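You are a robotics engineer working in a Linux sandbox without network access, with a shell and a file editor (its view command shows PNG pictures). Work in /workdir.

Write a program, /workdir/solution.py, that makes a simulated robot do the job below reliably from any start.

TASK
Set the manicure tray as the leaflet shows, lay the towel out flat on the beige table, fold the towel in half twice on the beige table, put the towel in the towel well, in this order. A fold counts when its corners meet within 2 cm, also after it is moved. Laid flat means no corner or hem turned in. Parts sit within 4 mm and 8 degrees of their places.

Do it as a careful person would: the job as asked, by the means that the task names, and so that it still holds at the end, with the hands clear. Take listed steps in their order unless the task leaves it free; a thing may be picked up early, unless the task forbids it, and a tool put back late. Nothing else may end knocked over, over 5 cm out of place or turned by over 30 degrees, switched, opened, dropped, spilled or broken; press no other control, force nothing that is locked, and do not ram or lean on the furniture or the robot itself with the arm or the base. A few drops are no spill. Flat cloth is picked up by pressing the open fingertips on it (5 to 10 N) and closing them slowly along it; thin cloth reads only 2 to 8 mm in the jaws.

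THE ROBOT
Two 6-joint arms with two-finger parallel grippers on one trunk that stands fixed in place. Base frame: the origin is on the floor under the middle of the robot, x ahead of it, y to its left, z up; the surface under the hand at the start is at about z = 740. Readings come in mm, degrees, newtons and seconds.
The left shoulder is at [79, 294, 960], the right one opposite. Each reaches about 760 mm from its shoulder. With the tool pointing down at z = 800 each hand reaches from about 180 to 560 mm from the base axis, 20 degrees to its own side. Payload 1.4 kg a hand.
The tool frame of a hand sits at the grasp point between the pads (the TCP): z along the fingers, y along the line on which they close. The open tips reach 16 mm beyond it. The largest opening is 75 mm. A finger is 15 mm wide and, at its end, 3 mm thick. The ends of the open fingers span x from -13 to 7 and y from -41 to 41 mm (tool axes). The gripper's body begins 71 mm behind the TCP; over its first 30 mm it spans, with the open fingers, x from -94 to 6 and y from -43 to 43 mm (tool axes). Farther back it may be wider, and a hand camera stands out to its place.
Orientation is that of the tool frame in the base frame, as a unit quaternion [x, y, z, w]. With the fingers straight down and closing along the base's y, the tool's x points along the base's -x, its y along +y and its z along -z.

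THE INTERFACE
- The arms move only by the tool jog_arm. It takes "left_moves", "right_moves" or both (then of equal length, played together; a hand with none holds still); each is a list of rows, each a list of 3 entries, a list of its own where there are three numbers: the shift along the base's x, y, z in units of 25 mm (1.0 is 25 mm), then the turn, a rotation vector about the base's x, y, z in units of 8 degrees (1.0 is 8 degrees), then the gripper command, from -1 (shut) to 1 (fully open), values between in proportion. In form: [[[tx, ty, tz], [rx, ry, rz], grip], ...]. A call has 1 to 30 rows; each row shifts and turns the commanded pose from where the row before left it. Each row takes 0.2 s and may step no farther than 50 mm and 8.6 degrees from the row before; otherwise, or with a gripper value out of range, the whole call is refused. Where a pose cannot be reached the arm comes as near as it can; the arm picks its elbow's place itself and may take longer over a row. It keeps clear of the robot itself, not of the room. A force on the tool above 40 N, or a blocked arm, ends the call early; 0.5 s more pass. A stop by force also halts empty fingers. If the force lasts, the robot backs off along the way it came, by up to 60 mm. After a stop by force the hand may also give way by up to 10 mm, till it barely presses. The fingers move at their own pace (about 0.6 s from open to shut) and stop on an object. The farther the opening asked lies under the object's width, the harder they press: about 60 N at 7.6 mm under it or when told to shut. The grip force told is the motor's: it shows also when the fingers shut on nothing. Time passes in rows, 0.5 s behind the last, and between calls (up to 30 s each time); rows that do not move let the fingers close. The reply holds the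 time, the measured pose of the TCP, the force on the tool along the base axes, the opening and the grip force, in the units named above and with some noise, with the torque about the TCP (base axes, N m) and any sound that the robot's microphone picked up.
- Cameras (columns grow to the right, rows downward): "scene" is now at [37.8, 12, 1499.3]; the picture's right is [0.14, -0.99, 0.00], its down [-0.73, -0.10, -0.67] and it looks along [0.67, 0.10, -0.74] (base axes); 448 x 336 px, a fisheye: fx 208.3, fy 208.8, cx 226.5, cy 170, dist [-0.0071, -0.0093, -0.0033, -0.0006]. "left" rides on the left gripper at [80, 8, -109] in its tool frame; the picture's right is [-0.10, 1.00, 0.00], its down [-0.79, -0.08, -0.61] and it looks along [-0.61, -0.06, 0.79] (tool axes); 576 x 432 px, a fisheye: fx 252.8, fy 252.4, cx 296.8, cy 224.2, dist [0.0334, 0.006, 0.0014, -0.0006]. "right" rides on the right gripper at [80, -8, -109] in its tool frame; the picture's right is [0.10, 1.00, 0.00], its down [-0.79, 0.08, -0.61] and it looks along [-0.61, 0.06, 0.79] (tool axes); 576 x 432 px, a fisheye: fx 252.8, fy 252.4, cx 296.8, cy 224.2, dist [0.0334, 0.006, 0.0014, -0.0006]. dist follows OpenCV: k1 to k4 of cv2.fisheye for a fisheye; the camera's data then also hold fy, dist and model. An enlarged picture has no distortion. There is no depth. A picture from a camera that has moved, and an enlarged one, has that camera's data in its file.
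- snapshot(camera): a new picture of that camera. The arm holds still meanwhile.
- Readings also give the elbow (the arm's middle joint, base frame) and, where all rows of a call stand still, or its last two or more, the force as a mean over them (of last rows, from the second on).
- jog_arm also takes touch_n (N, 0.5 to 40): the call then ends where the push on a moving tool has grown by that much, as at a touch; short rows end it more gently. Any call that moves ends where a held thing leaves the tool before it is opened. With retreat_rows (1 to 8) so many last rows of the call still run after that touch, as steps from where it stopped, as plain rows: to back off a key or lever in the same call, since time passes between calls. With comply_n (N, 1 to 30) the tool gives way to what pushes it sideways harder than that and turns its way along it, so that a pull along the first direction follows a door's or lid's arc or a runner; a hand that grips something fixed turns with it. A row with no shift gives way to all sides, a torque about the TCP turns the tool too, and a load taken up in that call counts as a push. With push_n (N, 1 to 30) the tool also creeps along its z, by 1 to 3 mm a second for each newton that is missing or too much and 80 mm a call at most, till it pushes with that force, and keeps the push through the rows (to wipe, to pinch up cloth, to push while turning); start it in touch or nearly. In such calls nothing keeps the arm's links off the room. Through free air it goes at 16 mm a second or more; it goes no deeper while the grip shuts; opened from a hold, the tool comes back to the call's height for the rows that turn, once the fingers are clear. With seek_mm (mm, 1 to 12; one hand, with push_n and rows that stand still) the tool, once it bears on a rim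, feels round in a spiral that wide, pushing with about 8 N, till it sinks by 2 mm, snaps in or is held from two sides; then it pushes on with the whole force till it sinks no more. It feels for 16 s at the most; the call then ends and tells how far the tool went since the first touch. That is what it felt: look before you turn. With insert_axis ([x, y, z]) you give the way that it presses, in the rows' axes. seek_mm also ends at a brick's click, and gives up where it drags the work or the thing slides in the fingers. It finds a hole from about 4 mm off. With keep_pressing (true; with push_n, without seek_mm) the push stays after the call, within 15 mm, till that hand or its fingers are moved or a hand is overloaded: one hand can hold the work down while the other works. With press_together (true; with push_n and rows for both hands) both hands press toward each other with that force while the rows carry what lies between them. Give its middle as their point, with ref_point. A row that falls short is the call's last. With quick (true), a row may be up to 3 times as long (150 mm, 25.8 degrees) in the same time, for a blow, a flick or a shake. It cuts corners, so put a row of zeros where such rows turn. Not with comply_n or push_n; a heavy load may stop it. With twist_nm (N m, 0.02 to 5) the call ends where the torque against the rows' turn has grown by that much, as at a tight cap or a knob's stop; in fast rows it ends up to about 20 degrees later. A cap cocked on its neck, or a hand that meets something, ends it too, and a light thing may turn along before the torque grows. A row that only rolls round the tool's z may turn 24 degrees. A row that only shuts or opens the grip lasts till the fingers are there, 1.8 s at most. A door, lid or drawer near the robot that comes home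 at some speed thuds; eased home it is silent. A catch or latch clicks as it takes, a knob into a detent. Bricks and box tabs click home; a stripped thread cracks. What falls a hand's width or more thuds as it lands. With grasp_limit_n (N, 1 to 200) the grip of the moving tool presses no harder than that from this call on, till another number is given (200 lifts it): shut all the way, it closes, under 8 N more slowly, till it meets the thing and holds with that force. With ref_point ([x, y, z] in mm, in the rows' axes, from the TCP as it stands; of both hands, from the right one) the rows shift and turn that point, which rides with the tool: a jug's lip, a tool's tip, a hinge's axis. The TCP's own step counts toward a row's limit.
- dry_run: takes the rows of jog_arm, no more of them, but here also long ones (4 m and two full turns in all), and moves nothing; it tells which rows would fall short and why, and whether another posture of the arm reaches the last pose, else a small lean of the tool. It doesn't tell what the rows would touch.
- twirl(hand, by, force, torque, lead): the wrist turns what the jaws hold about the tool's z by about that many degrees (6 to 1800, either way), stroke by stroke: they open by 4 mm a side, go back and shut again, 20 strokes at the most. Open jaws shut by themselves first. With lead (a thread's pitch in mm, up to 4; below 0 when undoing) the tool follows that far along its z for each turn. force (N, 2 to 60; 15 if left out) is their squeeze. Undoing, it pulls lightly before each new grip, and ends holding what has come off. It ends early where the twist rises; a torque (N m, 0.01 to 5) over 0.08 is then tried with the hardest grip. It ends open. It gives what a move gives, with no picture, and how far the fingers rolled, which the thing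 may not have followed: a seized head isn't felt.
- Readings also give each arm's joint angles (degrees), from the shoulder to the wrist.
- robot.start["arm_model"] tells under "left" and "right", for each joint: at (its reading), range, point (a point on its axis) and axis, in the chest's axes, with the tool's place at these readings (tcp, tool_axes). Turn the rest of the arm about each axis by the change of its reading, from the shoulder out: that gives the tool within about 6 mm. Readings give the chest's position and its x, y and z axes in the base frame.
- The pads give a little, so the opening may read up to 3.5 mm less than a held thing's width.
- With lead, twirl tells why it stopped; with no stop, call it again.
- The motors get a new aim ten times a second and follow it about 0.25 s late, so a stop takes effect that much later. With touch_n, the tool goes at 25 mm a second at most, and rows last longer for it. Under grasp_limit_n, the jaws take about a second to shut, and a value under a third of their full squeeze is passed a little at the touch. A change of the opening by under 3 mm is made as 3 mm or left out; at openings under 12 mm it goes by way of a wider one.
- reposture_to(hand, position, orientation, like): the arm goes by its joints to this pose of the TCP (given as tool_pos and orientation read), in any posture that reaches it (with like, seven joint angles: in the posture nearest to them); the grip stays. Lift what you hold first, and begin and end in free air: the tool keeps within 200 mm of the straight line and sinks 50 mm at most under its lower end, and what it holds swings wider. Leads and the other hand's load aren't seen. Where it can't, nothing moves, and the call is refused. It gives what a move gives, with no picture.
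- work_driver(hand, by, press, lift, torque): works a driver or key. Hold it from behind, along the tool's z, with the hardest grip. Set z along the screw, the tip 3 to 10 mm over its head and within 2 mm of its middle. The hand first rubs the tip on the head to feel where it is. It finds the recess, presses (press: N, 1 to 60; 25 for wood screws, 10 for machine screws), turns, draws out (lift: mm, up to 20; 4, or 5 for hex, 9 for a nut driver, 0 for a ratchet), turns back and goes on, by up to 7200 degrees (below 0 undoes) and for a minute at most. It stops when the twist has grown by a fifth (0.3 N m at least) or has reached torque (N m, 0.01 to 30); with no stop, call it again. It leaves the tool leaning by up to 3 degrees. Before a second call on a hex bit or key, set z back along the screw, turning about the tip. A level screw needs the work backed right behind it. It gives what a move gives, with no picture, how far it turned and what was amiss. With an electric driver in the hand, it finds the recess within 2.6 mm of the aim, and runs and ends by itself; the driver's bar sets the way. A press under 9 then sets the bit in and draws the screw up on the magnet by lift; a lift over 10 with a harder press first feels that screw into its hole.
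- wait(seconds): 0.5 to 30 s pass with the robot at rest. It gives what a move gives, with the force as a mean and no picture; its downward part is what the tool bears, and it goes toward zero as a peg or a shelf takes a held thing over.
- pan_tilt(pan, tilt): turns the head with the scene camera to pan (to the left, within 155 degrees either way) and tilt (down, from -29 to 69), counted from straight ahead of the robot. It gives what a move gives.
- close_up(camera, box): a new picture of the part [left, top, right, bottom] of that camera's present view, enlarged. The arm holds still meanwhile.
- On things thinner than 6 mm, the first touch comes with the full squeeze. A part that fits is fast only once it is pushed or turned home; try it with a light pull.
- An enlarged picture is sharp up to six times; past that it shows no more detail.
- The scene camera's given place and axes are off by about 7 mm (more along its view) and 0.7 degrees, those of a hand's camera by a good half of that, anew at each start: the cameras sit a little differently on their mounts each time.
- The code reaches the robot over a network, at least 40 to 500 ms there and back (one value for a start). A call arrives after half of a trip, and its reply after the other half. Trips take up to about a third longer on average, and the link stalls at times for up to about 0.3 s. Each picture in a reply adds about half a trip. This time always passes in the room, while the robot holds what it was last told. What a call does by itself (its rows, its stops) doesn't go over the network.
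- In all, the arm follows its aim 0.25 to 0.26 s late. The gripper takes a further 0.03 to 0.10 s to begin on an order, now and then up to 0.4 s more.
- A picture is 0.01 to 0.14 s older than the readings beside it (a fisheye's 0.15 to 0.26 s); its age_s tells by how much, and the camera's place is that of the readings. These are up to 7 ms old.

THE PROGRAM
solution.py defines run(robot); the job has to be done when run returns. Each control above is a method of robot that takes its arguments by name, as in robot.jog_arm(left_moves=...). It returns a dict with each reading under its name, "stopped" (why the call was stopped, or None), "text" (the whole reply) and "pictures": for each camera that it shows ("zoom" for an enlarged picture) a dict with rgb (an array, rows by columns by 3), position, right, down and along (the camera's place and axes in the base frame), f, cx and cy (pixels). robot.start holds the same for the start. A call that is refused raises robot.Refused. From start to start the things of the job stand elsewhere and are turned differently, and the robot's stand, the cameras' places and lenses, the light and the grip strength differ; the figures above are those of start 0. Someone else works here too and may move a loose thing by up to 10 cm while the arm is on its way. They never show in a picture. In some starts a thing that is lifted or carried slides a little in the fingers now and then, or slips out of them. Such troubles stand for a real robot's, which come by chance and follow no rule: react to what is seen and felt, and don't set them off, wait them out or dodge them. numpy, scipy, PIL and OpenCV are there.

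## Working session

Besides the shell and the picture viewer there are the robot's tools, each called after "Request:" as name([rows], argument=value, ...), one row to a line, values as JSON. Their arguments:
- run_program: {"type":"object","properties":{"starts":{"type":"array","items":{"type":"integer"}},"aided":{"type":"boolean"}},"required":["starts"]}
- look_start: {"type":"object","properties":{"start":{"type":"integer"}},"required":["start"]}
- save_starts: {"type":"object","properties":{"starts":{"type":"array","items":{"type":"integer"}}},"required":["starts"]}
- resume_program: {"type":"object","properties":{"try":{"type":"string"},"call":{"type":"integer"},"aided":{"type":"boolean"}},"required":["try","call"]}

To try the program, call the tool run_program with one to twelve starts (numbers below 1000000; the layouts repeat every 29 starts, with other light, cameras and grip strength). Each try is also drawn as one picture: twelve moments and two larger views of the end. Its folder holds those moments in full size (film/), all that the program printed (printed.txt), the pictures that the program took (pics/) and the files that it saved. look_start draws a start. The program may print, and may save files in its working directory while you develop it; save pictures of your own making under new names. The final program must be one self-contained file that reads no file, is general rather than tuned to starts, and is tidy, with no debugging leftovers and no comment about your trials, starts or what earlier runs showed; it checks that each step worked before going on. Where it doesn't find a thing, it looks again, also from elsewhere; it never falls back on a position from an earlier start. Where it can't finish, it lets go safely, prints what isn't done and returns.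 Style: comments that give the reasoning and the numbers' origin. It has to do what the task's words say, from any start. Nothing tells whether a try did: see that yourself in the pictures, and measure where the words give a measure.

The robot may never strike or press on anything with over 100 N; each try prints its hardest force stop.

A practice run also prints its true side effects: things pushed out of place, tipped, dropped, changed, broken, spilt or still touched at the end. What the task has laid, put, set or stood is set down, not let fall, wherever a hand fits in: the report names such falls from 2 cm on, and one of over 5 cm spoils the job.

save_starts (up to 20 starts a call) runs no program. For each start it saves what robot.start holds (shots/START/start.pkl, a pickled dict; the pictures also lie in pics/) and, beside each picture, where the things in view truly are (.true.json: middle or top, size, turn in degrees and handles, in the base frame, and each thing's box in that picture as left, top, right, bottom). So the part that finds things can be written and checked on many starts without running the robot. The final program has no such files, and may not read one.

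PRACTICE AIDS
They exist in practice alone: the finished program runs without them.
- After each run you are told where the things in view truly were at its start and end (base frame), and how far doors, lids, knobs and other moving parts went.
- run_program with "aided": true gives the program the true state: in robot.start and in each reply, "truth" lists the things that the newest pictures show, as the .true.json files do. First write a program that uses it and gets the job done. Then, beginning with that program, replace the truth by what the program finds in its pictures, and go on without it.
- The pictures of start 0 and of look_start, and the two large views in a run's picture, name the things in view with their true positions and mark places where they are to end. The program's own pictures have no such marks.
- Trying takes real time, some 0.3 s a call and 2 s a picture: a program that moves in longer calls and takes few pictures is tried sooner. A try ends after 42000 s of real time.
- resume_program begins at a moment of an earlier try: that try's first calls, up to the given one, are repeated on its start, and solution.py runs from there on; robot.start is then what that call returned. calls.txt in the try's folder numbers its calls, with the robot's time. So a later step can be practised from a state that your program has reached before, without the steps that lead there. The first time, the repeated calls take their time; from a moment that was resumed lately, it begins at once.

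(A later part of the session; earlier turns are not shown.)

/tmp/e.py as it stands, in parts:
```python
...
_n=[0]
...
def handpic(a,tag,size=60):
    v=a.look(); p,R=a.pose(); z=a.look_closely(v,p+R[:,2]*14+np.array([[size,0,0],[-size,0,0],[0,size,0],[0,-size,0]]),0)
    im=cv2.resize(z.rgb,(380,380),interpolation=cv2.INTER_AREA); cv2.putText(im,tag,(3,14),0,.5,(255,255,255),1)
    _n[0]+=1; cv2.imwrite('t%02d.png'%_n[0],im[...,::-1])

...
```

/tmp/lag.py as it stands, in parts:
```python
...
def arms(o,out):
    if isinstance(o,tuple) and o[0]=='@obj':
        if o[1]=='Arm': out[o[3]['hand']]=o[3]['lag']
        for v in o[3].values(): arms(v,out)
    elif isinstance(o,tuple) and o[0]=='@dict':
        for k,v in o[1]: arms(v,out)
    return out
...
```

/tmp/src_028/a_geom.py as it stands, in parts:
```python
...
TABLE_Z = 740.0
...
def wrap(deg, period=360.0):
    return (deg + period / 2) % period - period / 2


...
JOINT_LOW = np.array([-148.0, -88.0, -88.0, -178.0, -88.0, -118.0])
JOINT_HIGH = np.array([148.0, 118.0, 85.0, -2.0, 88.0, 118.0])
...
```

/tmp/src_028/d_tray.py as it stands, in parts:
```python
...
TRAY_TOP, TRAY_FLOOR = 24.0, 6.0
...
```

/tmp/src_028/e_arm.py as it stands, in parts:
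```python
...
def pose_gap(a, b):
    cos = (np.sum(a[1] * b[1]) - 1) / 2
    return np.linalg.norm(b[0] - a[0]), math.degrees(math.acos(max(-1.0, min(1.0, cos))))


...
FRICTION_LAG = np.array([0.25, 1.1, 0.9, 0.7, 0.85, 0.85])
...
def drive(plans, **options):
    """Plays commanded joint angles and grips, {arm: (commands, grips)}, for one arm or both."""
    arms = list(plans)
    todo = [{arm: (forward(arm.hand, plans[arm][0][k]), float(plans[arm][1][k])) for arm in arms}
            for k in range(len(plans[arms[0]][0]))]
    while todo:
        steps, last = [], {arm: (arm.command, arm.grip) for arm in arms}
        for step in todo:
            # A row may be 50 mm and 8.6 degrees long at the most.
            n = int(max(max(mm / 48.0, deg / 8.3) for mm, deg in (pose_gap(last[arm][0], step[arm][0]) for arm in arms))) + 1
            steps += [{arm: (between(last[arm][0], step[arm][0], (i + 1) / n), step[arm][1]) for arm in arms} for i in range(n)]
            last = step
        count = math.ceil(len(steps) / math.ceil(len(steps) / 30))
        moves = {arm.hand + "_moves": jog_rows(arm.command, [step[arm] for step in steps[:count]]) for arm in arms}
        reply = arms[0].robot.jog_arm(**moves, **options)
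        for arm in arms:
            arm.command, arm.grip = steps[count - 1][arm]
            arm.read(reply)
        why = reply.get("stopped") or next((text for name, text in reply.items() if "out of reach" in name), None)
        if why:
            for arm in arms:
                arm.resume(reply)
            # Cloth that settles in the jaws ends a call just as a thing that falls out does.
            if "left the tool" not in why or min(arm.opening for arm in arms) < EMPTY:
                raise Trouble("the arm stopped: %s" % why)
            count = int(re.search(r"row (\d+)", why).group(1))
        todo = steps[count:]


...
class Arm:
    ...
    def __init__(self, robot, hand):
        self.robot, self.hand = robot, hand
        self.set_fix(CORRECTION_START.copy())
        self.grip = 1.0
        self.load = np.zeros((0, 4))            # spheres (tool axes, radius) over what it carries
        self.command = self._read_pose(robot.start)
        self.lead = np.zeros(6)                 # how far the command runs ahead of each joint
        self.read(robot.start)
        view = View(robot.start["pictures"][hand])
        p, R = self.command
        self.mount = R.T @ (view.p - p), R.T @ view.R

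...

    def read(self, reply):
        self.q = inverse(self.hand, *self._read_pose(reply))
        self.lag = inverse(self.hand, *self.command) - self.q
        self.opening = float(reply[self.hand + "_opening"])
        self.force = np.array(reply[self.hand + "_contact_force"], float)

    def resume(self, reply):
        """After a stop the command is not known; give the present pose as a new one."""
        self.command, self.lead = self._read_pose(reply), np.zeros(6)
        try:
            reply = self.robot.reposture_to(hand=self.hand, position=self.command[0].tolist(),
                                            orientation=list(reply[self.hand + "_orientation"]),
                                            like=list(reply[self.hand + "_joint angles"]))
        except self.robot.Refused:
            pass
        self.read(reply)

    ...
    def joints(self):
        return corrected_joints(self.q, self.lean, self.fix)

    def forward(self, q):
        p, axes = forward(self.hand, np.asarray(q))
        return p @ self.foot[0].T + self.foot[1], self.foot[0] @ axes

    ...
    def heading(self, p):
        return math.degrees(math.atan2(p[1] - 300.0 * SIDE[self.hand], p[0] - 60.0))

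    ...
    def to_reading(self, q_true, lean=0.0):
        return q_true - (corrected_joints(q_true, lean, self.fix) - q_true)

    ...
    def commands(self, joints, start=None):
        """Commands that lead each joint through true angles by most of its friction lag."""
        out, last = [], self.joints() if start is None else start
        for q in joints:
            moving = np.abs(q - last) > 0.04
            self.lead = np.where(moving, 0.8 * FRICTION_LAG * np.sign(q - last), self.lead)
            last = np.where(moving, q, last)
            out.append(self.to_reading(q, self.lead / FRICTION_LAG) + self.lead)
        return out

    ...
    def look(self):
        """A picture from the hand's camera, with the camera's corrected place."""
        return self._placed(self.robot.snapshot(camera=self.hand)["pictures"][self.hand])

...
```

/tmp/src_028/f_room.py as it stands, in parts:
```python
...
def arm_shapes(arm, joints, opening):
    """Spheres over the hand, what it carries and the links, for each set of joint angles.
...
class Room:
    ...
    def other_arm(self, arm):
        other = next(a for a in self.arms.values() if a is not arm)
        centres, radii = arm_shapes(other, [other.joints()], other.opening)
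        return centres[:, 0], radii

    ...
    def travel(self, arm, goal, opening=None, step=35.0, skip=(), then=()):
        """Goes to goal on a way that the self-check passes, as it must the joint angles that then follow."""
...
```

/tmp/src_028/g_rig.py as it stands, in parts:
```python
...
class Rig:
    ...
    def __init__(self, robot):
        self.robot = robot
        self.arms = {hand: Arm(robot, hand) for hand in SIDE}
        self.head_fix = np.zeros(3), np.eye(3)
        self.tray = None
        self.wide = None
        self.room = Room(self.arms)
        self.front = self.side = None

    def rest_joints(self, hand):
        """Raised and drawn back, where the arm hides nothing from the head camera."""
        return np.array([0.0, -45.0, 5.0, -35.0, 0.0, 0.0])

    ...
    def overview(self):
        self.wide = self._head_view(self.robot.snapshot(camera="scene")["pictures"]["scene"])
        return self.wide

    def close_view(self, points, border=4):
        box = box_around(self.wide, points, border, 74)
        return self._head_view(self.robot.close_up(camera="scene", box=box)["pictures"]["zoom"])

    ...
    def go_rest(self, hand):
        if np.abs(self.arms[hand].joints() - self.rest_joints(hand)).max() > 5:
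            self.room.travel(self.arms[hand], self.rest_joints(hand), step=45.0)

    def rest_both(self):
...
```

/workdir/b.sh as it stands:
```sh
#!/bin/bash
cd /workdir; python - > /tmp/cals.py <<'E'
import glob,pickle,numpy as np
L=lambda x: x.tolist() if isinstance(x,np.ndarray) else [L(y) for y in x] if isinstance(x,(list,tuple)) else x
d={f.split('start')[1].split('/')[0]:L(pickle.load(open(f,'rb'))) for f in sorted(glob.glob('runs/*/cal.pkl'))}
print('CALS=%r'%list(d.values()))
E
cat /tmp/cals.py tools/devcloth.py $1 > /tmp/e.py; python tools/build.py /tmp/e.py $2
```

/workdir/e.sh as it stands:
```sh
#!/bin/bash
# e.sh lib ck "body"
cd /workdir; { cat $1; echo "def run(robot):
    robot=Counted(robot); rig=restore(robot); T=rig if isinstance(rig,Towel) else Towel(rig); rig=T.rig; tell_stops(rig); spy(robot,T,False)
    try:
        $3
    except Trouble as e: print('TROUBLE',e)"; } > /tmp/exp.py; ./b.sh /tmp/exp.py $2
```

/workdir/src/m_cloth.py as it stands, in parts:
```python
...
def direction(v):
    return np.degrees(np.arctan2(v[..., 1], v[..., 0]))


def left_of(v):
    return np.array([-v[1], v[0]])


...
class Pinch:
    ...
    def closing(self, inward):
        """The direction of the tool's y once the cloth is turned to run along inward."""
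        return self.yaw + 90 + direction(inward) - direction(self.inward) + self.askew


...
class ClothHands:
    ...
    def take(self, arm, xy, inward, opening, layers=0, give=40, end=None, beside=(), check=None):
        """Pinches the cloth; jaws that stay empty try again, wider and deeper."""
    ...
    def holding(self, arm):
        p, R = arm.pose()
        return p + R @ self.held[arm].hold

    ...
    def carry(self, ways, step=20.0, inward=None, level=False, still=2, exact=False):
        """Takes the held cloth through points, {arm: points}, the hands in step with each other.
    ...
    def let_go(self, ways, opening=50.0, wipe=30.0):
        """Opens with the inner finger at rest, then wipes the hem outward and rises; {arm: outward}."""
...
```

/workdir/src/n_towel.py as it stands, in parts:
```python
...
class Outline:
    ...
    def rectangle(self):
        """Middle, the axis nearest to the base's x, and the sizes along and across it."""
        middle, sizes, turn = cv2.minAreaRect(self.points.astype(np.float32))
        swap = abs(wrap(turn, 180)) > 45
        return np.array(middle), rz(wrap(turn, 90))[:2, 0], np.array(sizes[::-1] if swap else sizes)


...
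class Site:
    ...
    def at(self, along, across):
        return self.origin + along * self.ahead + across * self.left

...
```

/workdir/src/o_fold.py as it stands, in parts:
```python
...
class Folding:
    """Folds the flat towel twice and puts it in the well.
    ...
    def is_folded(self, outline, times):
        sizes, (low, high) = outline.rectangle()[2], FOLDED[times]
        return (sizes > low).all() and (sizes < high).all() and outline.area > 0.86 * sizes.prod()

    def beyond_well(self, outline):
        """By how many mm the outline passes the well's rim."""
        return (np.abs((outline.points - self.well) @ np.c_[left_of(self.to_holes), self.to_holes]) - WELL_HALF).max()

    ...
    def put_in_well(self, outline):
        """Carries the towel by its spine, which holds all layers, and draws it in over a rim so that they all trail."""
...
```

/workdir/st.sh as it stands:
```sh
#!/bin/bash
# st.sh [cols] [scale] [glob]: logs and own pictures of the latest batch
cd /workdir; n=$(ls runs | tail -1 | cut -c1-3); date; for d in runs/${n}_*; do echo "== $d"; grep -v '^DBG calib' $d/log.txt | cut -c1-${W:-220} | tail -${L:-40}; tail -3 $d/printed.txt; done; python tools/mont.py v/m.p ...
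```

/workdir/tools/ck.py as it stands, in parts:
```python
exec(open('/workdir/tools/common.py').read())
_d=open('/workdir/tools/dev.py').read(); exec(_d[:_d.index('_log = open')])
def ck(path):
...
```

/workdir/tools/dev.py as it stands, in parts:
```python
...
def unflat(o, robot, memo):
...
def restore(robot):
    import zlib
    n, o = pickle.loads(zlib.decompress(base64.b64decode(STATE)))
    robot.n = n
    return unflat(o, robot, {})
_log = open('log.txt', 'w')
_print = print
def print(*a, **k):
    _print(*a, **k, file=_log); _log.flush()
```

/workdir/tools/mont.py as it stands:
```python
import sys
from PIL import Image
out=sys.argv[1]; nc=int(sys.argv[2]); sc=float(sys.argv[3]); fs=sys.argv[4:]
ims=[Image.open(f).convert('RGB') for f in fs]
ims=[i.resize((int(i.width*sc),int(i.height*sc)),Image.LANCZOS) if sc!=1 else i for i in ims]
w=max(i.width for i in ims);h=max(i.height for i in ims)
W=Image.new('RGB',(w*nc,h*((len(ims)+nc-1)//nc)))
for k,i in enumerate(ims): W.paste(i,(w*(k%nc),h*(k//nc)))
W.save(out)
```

```bash
cd /workdir && python - <<'E'
s=open('src/e_arm.py').read()
s=s.replace("""            for arm in arms:
                arm.resume(reply)
""","""            for arm in (arms[0], arms[0].other):
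                arm.resume(reply)
""")
s=s.replace("""        self.robot, self.hand = robot, hand
        self.set_fix""","""        self.robot, self.hand, self.other = robot, hand, None
        self.set_fix""")
s=s.replace('''"""After a stop the command is not known; give the present pose as a new one."""''','''"""A stop of either arm leaves both commands unknown; gives the present pose as a new one."""''')
s=s.replace("""            out.append(self.to_reading(q, self.lead / FRICTION_LAG) + self.lead)
""","""            out.append(np.clip(self.to_reading(q, self.lead / FRICTION_LAG) + self.lead, JOINT_LOW + [1, 1, 20, 1, 1, 1], JOINT_HIGH - 1))
""")
s=s.replace("""    def read(self, reply):
        self.q =""","""    def read(self, reply):
        self.reply = {name: value for name, value in reply.items() if name.startswith(self.hand)}
        self.q =""")
open('src/e_arm.py','w').write(s)
s=open('src/g_rig.py').read()
s=s.replace("""        self.head_fix = np.zeros(3), np.eye(3)
        self.tray""","""        self.arms["left"].other, self.arms["right"].other = self.arms["right"], self.arms["left"]
        self.head_fix = np.zeros(3), np.eye(3)
        self.tray""")
s=s.replace("""        if np.abs(self.arms[hand].joints() - self.rest_joints(hand)).max() > 5:
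            self.room.travel(self.arms[hand], self.rest_joints(hand), step=45.0)
""","""        arm = self.arms[hand]
        if np.abs(arm.joints() - self.rest_joints(hand)).max() > 5:
            self.room.travel(arm, self.rest_joints(hand), step=45.0)
        # In free air friction explains 7 mm and 3.5 degrees; more means that the record of the command is off.
        if (np.array(pose_gap(arm.command, forward(hand, arm.q))) > (9.0, 4.5)).any():
            print("DBG resync", hand, pose_gap(arm.command, forward(hand, arm.q)))
            arm.resume(arm.reply)
""")
open('src/g_rig.py','w').write(s)
s=open('src/f_room.py').read()
s=s.replace("""        other = next(a for a in self.arms.values() if a is not arm)
        centres, radii = arm_shapes(other, [other.joints()], other.opening)""","""        centres, radii = arm_shapes(arm.other, [arm.other.joints()], arm.other.opening)""")
open('src/f_room.py','w').write(s)
s=open('tools/dev.py').read()
s=s.replace("""    return unflat(o, robot, {})
""","""    o = unflat(o, robot, {}); rig = getattr(o, 'rig', o); a, b = rig.arms.values(); a.other, b.other = b, a
    for x in (a, b):
        if not hasattr(x, 'reply'): x.read(robot.wait(seconds=0.5))
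    return o
""")
open('tools/dev.py','w').write(s)
E
cat > /tmp/lib.py <<'E'
def fold2(robot,T,along=70,over=9,height=44,back=8,side=None,depth=44,film_=True,lift=14,slide=0):
    F=Folding(T); side=side or F.side; o=T.look(); middle,ahead,(length,width)=o.rectangle(); arm=T.left; H=T.hands
    outward=side*left_of(ahead); reach=width/2-depth; near=middle+(along-length/2)*ahead
    H.take(arm,near+reach*outward,-outward,depth+14,2,20)
    if film_: handpic(arm,'pinched',50)
    way = [(0.8 * reach, 0, 30), (0, -back/2, reach + lift), (-0.55 * reach-over/2, -back*.75, 0.45 * reach + 30), (3 - reach-over, -back, height)]
    H.carry({arm: [at(near + s * outward + k * ahead, TABLE_Z + z) for s, k, z in way]}, 10, {arm: -outward}, True)
    print('held at',H.holding(arm)-at(near+way[-1][0]*outward-back*ahead,TABLE_Z+height),arm.opening)
    if film_: handpic(arm,'held',90); zoomed(T.rig,middle,'held')
    H.let_go({arm: -outward}, 50.0, slide); T.last='second_fold'; return F,T.look()
def zoomed(rig,xy,tag,r=120):
    rig.overview(); v=rig.close_view(at(xy,760)+np.array([[r,r,0],[-r,-r,0],[r,-r,0],[-r,r,0]]),0)
    im=cv2.resize(v.rgb,(380,380),interpolation=cv2.INTER_AREA); cv2.putText(im,tag,(3,14),0,.5,(255,255,255),1)
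    _n[0]+=1; cv2.imwrite('t%02d.png'%_n[0],im[...,::-1])
E
./e.sh /tmp/lib.py runs/037_start19/ck_95.pkl "fold2(robot,T)"
```

```text
(no output)
```

Request:
resume_program(try="037_start19", call=95, aided=true)

```text
start 19: the program ran to its end; ended at 326 s after 22 calls; force stops 0; side effects: none; picture: runs/039_start19/film.png
truly, at the start (base frame, mm): manicure tray middle [430.0, -27.0, 752.0], turned -97.0 degrees; hand lotion bottle middle [353.0, -473.0, 789.0], turned -71.0 degrees; cleanser bottle middle [503.0, -442.0, 782.0], turned 173.0 degrees; shine block middle [339.0, -259.0, 790.0], turned 156.0 degrees; salon file middle [523.0, -215.0, 805.0], turned -90.0 degrees; soaking cup middle [265.0, -266.0, 769.0], turned -77.0 degrees; cuticle cream jar middle [468.0, -218.0, 770.0], turned -88.0 degrees; dappen pot middle [557.0, -302.0, 766.0], turned -144.0 degrees; cuticle pusher middle [375.0, -295.0, 806.0], turned -90.0 degrees; towel middle [460.0, 303.0, 762.0], its own corners [[560.0, 357.0, 744.0], [469.0, 311.0, 743.0], [300.0, 265.0, 758.0], [513.0, 375.0, 754.0]], 29% lying open; beige table top [627.0, -390.0, 740.0], turned -90.0 degrees; towel well top [368.0, -19.0, 746.0], turned -97.0 degrees; manicure board middle [410.0, -255.0, 754.0], turned -90.0 degrees
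truly, at the end (base frame, mm): manicure tray middle [430.0, -27.0, 752.0], turned -97.0 degrees; hand lotion bottle middle [353.0, -473.0, 789.0], turned -71.0 degrees; cleanser bottle middle [503.0, -442.0, 782.0], turned 173.0 degrees; shine block middle [339.0, -259.0, 790.0], turned 156.0 degrees; salon file middle [523.0, -215.0, 805.0], turned -90.0 degrees; soaking cup middle [265.0, -266.0, 769.0], turned -77.0 degrees; cuticle cream jar middle [468.0, -218.0, 770.0], turned -88.0 degrees; dappen pot middle [557.0, -302.0, 766.0], turned -144.0 degrees; towel middle [358.0, 182.0, 754.0], its own corners [[277.0, 111.0, 753.0], [292.0, 122.0, 748.0], [287.0, 125.0, 743.0], [273.0, 124.0, 762.0]], 27% lying open; beige table top [627.0, -390.0, 740.0], turned -90.0 degrees; towel well top [368.0, -19.0, 746.0], turned -97.0 degrees
```

```bash
cd /workdir && W=200 ./st.sh 5 0.9
```

```text
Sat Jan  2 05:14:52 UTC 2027
== runs/039_start19
None call 99 t 277 [[262, 367, 752], [292, 118, 749], [286, 120, 743], [263, 377, 744]] open 0.52 top 758.0 sides [250   8 258  12] area 444 rect [175. 266.]
 pinch left [331.3 344.1] L 2 op 58.0 cost 2 yaw 5 tilt 0 -> 8.1
held at [-0.6 -0.1  0.4] 7.4
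second_fold call 117 t 323 [[274, 112, 753], [289, 123, 748], [284, 126, 743], [270, 125, 762]] open 0.27 top 776.0 sides [19  7 23 16] area 243 rect [180. 145.]
   GAPS [19. 17. 14.  6. 19. 14.] [[-10, -14], [5, -3], [0, 0], [-14, -1]] [753 748 743 762]
```

View /workdir/v/m.png

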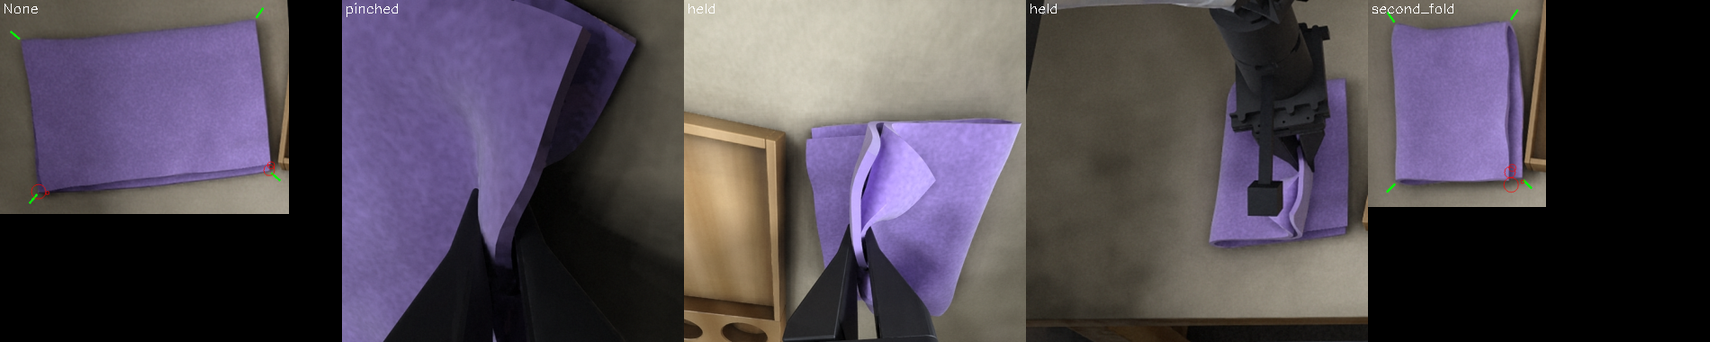

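```bash
cd /workdir && cat >> /tmp/lib.py <<'E'
def both(robot,T,**k):
    for a in (T.left,T.right): a.resume(a.reply)
    F,o=fold2(robot,T,film_=False,**k); print('folded?',F.is_folded(o,2)); F.put_in_well(o); T.last='well'; print('beyond',F.beyond_well(T.look(TABLE_Z+22)))
E
./e.sh /tmp/lib.py runs/037_start16/ck_98.pkl "both(robot,T,over=6,back=-2)"
```

```text
(no output)
```

Request:
resume_program(try="037_start16", call=98, aided=true)

```text
start 16: the program ran to its end; ended at 338 s after 37 calls; force stops 0; side effects: none; picture: runs/040_start16/film.png
truly, at the start (base frame, mm): manicure tray middle [414.0, -6.0, 752.0], turned -79.0 degrees; hand lotion bottle middle [270.0, -291.0, 797.0], turned 104.0 degrees; cleanser bottle middle [592.0, -247.0, 755.0], turned -90.0 degrees; shine block middle [439.0, -470.0, 782.0], turned 2.0 degrees; salon file middle [512.0, -210.0, 805.0], turned -90.0 degrees; soaking cup middle [504.0, -409.0, 761.0], turned 66.0 degrees; cuticle cream jar middle [289.0, -209.0, 770.0], turned -90.0 degrees; dappen pot middle [585.0, -328.0, 758.0], turned -136.0 degrees; cuticle pusher middle [365.0, -291.0, 806.0], turned -90.0 degrees; towel middle [384.0, 307.0, 763.0], its own corners [[495.0, 340.0, 745.0], [401.0, 313.0, 743.0], [221.0, 313.0, 751.0], [448.0, 366.0, 752.0]], 28% lying open; beige table top [627.0, -390.0, 740.0], turned -90.0 degrees; towel well top [353.0, -18.0, 746.0], turned -79.0 degrees; manicure board middle [400.0, -251.0, 754.0], turned -90.0 degrees
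truly, at the end (base frame, mm): manicure tray middle [414.0, -6.0, 752.0], turned -79.0 degrees; hand lotion bottle middle [270.0, -291.0, 797.0], turned 104.0 degrees; cleanser bottle middle [592.0, -247.0, 755.0], turned -90.0 degrees; shine block middle [439.0, -470.0, 782.0], turned 2.0 degrees; salon file middle [512.0, -210.0, 805.0], turned -90.0 degrees; soaking cup middle [504.0, -409.0, 761.0], turned 66.0 degrees; cuticle cream jar middle [289.0, -209.0, 770.0], turned -90.0 degrees; dappen pot middle [585.0, -328.0, 758.0], turned -136.0 degrees; cuticle pusher middle [365.0, -291.0, 806.0], turned -90.0 degrees; towel middle [343.0, -14.0, 760.0], its own corners [[256.0, 44.0, 761.0], [268.0, 48.0, 754.0], [272.0, 50.0, 749.0], [279.0, 59.0, 776.0]], 27% lying open; beige table top [627.0, -390.0, 740.0], turned -90.0 degrees; towel well top [353.0, -18.0, 746.0], turned -79.0 degrees
```

```bash
cd /workdir && ./e.sh /tmp/lib.py runs/037_start26/ck_99.pkl "both(robot,T,over=6,back=-2)"
```

```text
(no output)
```

Request:
resume_program(try="037_start26", call=99, aided=true)

```text
start 26: the program ran to its end; ended at 378 s after 38 calls; force stops 0; side effects: none; picture: runs/041_start26/film.png
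truly, at the start (base frame, mm): manicure tray middle [434.0, -7.0, 752.0], turned -80.0 degrees; hand lotion bottle middle [588.0, -310.0, 789.0], turned -178.0 degrees; cleanser bottle middle [239.0, -229.0, 782.0], turned -165.0 degrees; shine block middle [476.0, -379.0, 782.0], turned 127.0 degrees; salon file middle [523.0, -215.0, 805.0], turned -90.0 degrees; soaking cup middle [357.0, -506.0, 761.0], turned 7.0 degrees; cuticle cream jar middle [609.0, -484.0, 762.0], turned -92.0 degrees; dappen pot middle [365.0, -249.0, 766.0], turned 33.0 degrees; cuticle pusher middle [375.0, -295.0, 806.0], turned -90.0 degrees; towel middle [428.0, 185.0, 763.0], its own corners [[524.0, 246.0, 744.0], [437.0, 194.0, 743.0], [268.0, 146.0, 753.0], [479.0, 257.0, 765.0]], 28% lying open; beige table top [627.0, -390.0, 740.0], turned -90.0 degrees; towel well top [373.0, -17.0, 746.0], turned -80.0 degrees; manicure board middle [410.0, -255.0, 754.0], turned -90.0 degrees
truly, at the end (base frame, mm): manicure tray middle [434.0, -7.0, 752.0], turned -80.0 degrees; hand lotion bottle middle [588.0, -310.0, 789.0], turned -178.0 degrees; cleanser bottle middle [239.0, -229.0, 782.0], turned -165.0 degrees; shine block middle [476.0, -379.0, 782.0], turned 127.0 degrees; salon file middle [523.0, -215.0, 805.0], turned -90.0 degrees; soaking cup middle [357.0, -506.0, 761.0], turned 7.0 degrees; cuticle cream jar middle [609.0, -484.0, 762.0], turned -92.0 degrees; dappen pot middle [365.0, -249.0, 766.0], turned 33.0 degrees; cuticle pusher middle [375.0, -295.0, 806.0], turned -90.0 degrees; towel middle [359.0, -14.0, 761.0], its own corners [[270.0, 40.0, 770.0], [288.0, 52.0, 757.0], [295.0, 29.0, 749.0], [288.0, 53.0, 779.0]], 27% lying open; beige table top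 [627.0, -390.0, 740.0], turned -90.0 degrees; towel well top [373.0, -17.0, 746.0], turned -80.0 degrees
```

```bash
cd /workdir && ./e.sh /tmp/lib.py runs/037_start11/ck_97.pkl "both(robot,T,over=6,back=-2)"
```

```text
(no output)
```

Request:
resume_program(try="037_start11", call=97, aided=true)

```text
start 11: the program ran to its end; ended at 352 s after 36 calls; force stops 0; side effects: none; picture: runs/042_start11/film.png
truly, at the start (base frame, mm): manicure tray middle [427.0, 31.0, 752.0], turned 169.0 degrees; hand lotion bottle middle [463.0, -464.0, 789.0], turned 178.0 degrees; cleanser bottle middle [624.0, -253.0, 782.0], turned -70.0 degrees; shine block middle [366.0, -492.0, 782.0], turned -173.0 degrees; salon file middle [523.0, -215.0, 805.0], turned -90.0 degrees; soaking cup middle [609.0, -359.0, 761.0], turned -146.0 degrees; cuticle cream jar middle [390.0, -396.0, 762.0], turned 166.0 degrees; dappen pot middle [291.0, -265.0, 766.0], turned -54.0 degrees; cuticle pusher middle [375.0, -295.0, 806.0], turned -90.0 degrees; towel middle [410.0, 258.0, 764.0], its own corners [[506.0, 312.0, 744.0], [418.0, 260.0, 743.0], [259.0, 213.0, 747.0], [461.0, 342.0, 747.0]], 29% lying open; beige table top [627.0, -390.0, 740.0], turned -90.0 degrees; towel well top [439.0, 92.0, 746.0], turned 169.0 degrees; manicure board middle [410.0, -255.0, 754.0], turned -90.0 degrees
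truly, at the end (base frame, mm): manicure tray middle [427.0, 31.0, 752.0], turned 169.0 degrees; hand lotion bottle middle [463.0, -464.0, 789.0], turned 178.0 degrees; cleanser bottle middle [624.0, -253.0, 782.0], turned -70.0 degrees; shine block middle [366.0, -492.0, 782.0], turned -173.0 degrees; salon file middle [523.0, -215.0, 805.0], turned -90.0 degrees; soaking cup middle [609.0, -359.0, 761.0], turned -146.0 degrees; cuticle cream jar middle [390.0, -396.0, 762.0], turned 166.0 degrees; dappen pot middle [291.0, -265.0, 766.0], turned -54.0 degrees; cuticle pusher middle [375.0, -295.0, 806.0], turned -90.0 degrees; towel middle [433.0, 92.0, 760.0], its own corners [[373.0, 157.0, 753.0], [376.0, 186.0, 776.0], [382.0, 169.0, 780.0], [389.0, 147.0, 749.0]], 27% lying open; beige table top [627.0, -390.0, 740.0], turned -90.0 degrees; towel well top [439.0, 92.0, 746.0], turned 169.0 degrees
```

```bash
cd /workdir && cat > last.sh <<'E'
#!/bin/bash
# last.sh n cols scale: logs and pictures of the last n tries
cd /workdir; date; D=$(ls -d runs/* | tail -$1); for d in $D; do echo "== $d"; grep -v '^DBG calib' $d/log.txt | sed -E 's/\[\[.*\]\] open/open/' | cut -c1-${W:-170} | tail -${L:-40}; grep -A6 Traceback $d/printed.txt | tail -3; done; python tools/mont.py v/m.png ${2:-6} ${3:-0.7} $(for d in $D; do ls $d/t*.png; done)
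E
chmod +x last.sh; ./last.sh 3 9 0.9
```

```text
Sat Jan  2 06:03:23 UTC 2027
== runs/040_start16
None call 104 t 256 open 0.52 top 759.0 sides [251   7 254   9] area 440 rect [173. 269.]
 pinch left [324.9 364.7] L 2 op 58.0 cost 6 yaw -6 tilt 10 -> 6.5
held at [-1.5 -0.4  0.3] 6.1
second_fold call 118 t 292 open 0.28 top 778.0 sides [21  5 22 17] area 247 rect [178. 148.]
   GAPS [21. 23. 13.  3.  8. 10.] [[-2, -23], [-2, -2], [0, 0], [-3, -10]] [752 748 743 763]
folded? True
 pinch left [351.9 234.6] L 4 op 54.0 cost 0 yaw 5 tilt 0 -> 10.3
well call 135 t 337 open 0.27 top 784.0 sides [14  6 29 31] area 227 rect [144. 169.]
   GAPS [13. 17. 27.  4. 16. 11.] [[-17, -3], [-4, -1], [0, 0], [8, 8]] [761 754 749 776]
beyond -3.8653588468522315
== runs/041_start26
None call 107 t 289 open 0.52 top 759.0 sides [253   8 256   8] area 444 rect [173. 266.]
 pinch left [343.  379.9] L 2 op 58.0 cost 6 yaw -7 tilt 10 -> 8.8
held at [-0.2  1.7  0.3] 8.5
second_fold call 120 t 327 open 0.28 top 775.0 sides [23  6 23 20] area 247 rect [182. 147.]
   GAPS [23. 22. 17.  1.  6.  5.] [[3, -22], [1, 1], [0, 0], [0, -5]] [755 749 743 766]
folded? True
 pinch left [370.7 251.3] L 4 op 54.0 cost 0 yaw 4 tilt 0 -> 8.8
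well call 137 t 376 open 0.27 top 784.0 sides [25 25 39 23] area 227 rect [145. 167.]
   GAPS [22. 27. 22. 24.  1. 25.] [[-22, 16], [-2, 24], [0, 0], [-2, 25]] [770 757 749 779]
beyond 2.0411167627836164
== runs/042_start11
None call 103 t 264 open 0.52 top 766.0 sides [251  20 255  17] area 452 rect [169. 286.]
 pinch left [329.  282.2] L 2 op 58.0 cost 20 yaw -19 tilt 10 -> 7.2
held at [ 0.4 -4.2  0.4] 6.8
DBG resync left (np.float64(12.024929972775434), 2.620192304743827)
second_fold call 116 t 303 open 0.28 top 777.0 sides [23 22 41 16] area 246 rect [182. 152.]
   GAPS [23. 29. 16. 21. 39. 38.] [[-1, 16], [4, 38], [24, 30], [0, 0]] [745 750 758 743]
folded? True
 pinch left [342.7 425.5] L 4 op 54.0 cost 0 yaw -3 tilt 0 -> 12.0
well call 133 t 350 open 0.27 top 781.0 sides [37 18 38 19] area 227 rect [173. 154.]
   GAPS [29. 15. 19. 18. 41. 23.] [[-18, 5], [-23, 34], [-13, 19], [0, 0]] [753 776 780 749]
beyond -0.6620999068435509
```

View /workdir/v/m.png

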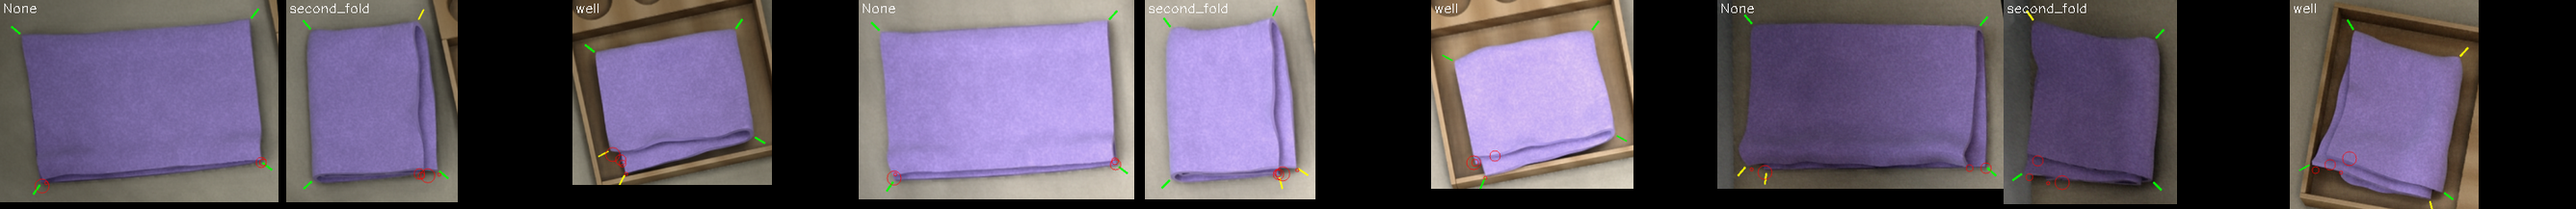

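```bash
cd /workdir && cat >> /tmp/lib.py <<'E'
def hemside(robot,T,F,o,depth=58,off=60,layers=4.7,force=8,pics=True,rel=36):
    arm,H,floor=T.left,T.hands,TABLE_Z+TRAY_FLOOR
    middle,ahead,(length,width)=o.rectangle(); spine=F.side*left_of(ahead); hold,hang=length/2-depth,length-depth
    side=(off-width/2)*spine; xy=middle-hold*ahead+side; u=left_of(F.to_holes)
    leads=sorted((u,-u),key=lambda l: abs(wrap(direction(-l)-direction(ahead)+0)))
    pin=H.pinch; H.pinch=lambda a,p: pin(a,p,force)
    p=H.take(arm,xy,ahead,min(depth+15,75.0),layers,10); 
    if pics: handpic(arm,'pinched',70)
    leads.sort(key=lambda l: abs(wrap(p.closing(-l)-90-arm.heading(F.well))))
    over=xy+0.6*hang*ahead
    H.carry({arm:[at(xy+10*ahead,TABLE_Z+50),at(over,TABLE_Z+hang+15),at(over,1020)]},14,{arm:ahead},True)
    if pics: handpic(arm,'hang',100); zoomed(T.rig,over+[70,50],'hang',150)
    lead=leads[0]; aside=(side@left_of(ahead))*left_of(-lead)
    way=[at(F.well+(hold+s)*lead+aside,z) for s,z in ((-200,1010),(-200,floor+hang+50),(-130,floor+125),(-55,floor+72),(0,floor+rel))]
    H.carry({arm:way},12,{arm:-lead},True,exact=True)
    if pics: handpic(arm,'laid',100)
    H.let_go({arm:lead},50.0,0.0); T.last='well'; print('beyond',F.beyond_well(T.look(TABLE_Z+22)))
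def both2(robot,T,**k):
    for a in (T.left,T.right): a.resume(a.reply)
    F,o=fold2(robot,T,film_=False,over=-2,back=-2); hemside(robot,T,F,o,**k)
E
./e.sh /tmp/lib.py runs/037_start16/ck_98.pkl "both2(robot,T)"
```

```text
(no output)
```

Request:
resume_program(try="037_start16", call=98, aided=true)

```text
start 16: the program ran to its end; ended at 338 s after 42 calls; force stops 0; side effects: none; picture: runs/043_start16/film.png
truly, at the start (base frame, mm): manicure tray middle [414.0, -6.0, 752.0], turned -79.0 degrees; hand lotion bottle middle [270.0, -291.0, 797.0], turned 104.0 degrees; cleanser bottle middle [592.0, -247.0, 755.0], turned -90.0 degrees; shine block middle [439.0, -470.0, 782.0], turned 2.0 degrees; salon file middle [512.0, -210.0, 805.0], turned -90.0 degrees; soaking cup middle [504.0, -409.0, 761.0], turned 66.0 degrees; cuticle cream jar middle [289.0, -209.0, 770.0], turned -90.0 degrees; dappen pot middle [585.0, -328.0, 758.0], turned -136.0 degrees; cuticle pusher middle [365.0, -291.0, 806.0], turned -90.0 degrees; towel middle [384.0, 307.0, 763.0], its own corners [[495.0, 340.0, 745.0], [401.0, 313.0, 743.0], [221.0, 313.0, 751.0], [448.0, 366.0, 752.0]], 28% lying open; beige table top [627.0, -390.0, 740.0], turned -90.0 degrees; towel well top [353.0, -18.0, 746.0], turned -79.0 degrees; manicure board middle [400.0, -251.0, 754.0], turned -90.0 degrees
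truly, at the end (base frame, mm): manicure tray middle [414.0, -6.0, 752.0], turned -79.0 degrees; hand lotion bottle middle [270.0, -291.0, 797.0], turned 104.0 degrees; cleanser bottle middle [592.0, -247.0, 755.0], turned -90.0 degrees; shine block middle [439.0, -470.0, 782.0], turned 2.0 degrees; salon file middle [512.0, -210.0, 805.0], turned -90.0 degrees; soaking cup middle [504.0, -409.0, 761.0], turned 66.0 degrees; cuticle cream jar middle [289.0, -209.0, 770.0], turned -90.0 degrees; dappen pot middle [585.0, -328.0, 758.0], turned -136.0 degrees; cuticle pusher middle [365.0, -291.0, 806.0], turned -90.0 degrees; towel middle [357.0, -20.0, 759.0], its own corners [[434.0, -93.0, 757.0], [420.0, -95.0, 755.0], [415.0, -95.0, 749.0], [414.0, -105.0, 770.0]], 28% lying open; beige table top [627.0, -390.0, 740.0], turned -90.0 degrees; towel well top [353.0, -18.0, 746.0], turned -79.0 degrees
```

```bash
cd /workdir && ./last.sh 1 4 1.0
```

```text
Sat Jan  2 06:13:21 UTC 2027
== runs/043_start16
None call 104 t 256 open 0.52 top 759.0 sides [251   7 254   9] area 440 rect [173. 269.]
 pinch left [325.  364.6] L 2 op 58.0 cost 6 yaw -6 tilt 10 -> 6.5
held at [-0.7 -1.4  0.4] 6.1
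second_fold call 116 t 290 open 0.27 top 778.0 sides [17  5 21 16] area 241 rect [181. 143.]
   GAPS [16. 18. 13.  3.  3.  6.] [[-1, -18], [-2, -2], [0, 0], [-3, -5]] [754 748 743 764]
 pinch left [322.7 193.1] L 4.7 op 73.0 cost 0 yaw -87 tilt 0 -> 12.9
well call 140 t 336 open 0.28 top 779.0 sides [14  7 23 26] area 232 rect [143. 175.]
   GAPS [14. 19. 23.  5. 12. 10.] [[19, 2], [5, 0], [0, 0], [-1, -10]] [757 755 749 770]
beyond 3.5732470420625617
```

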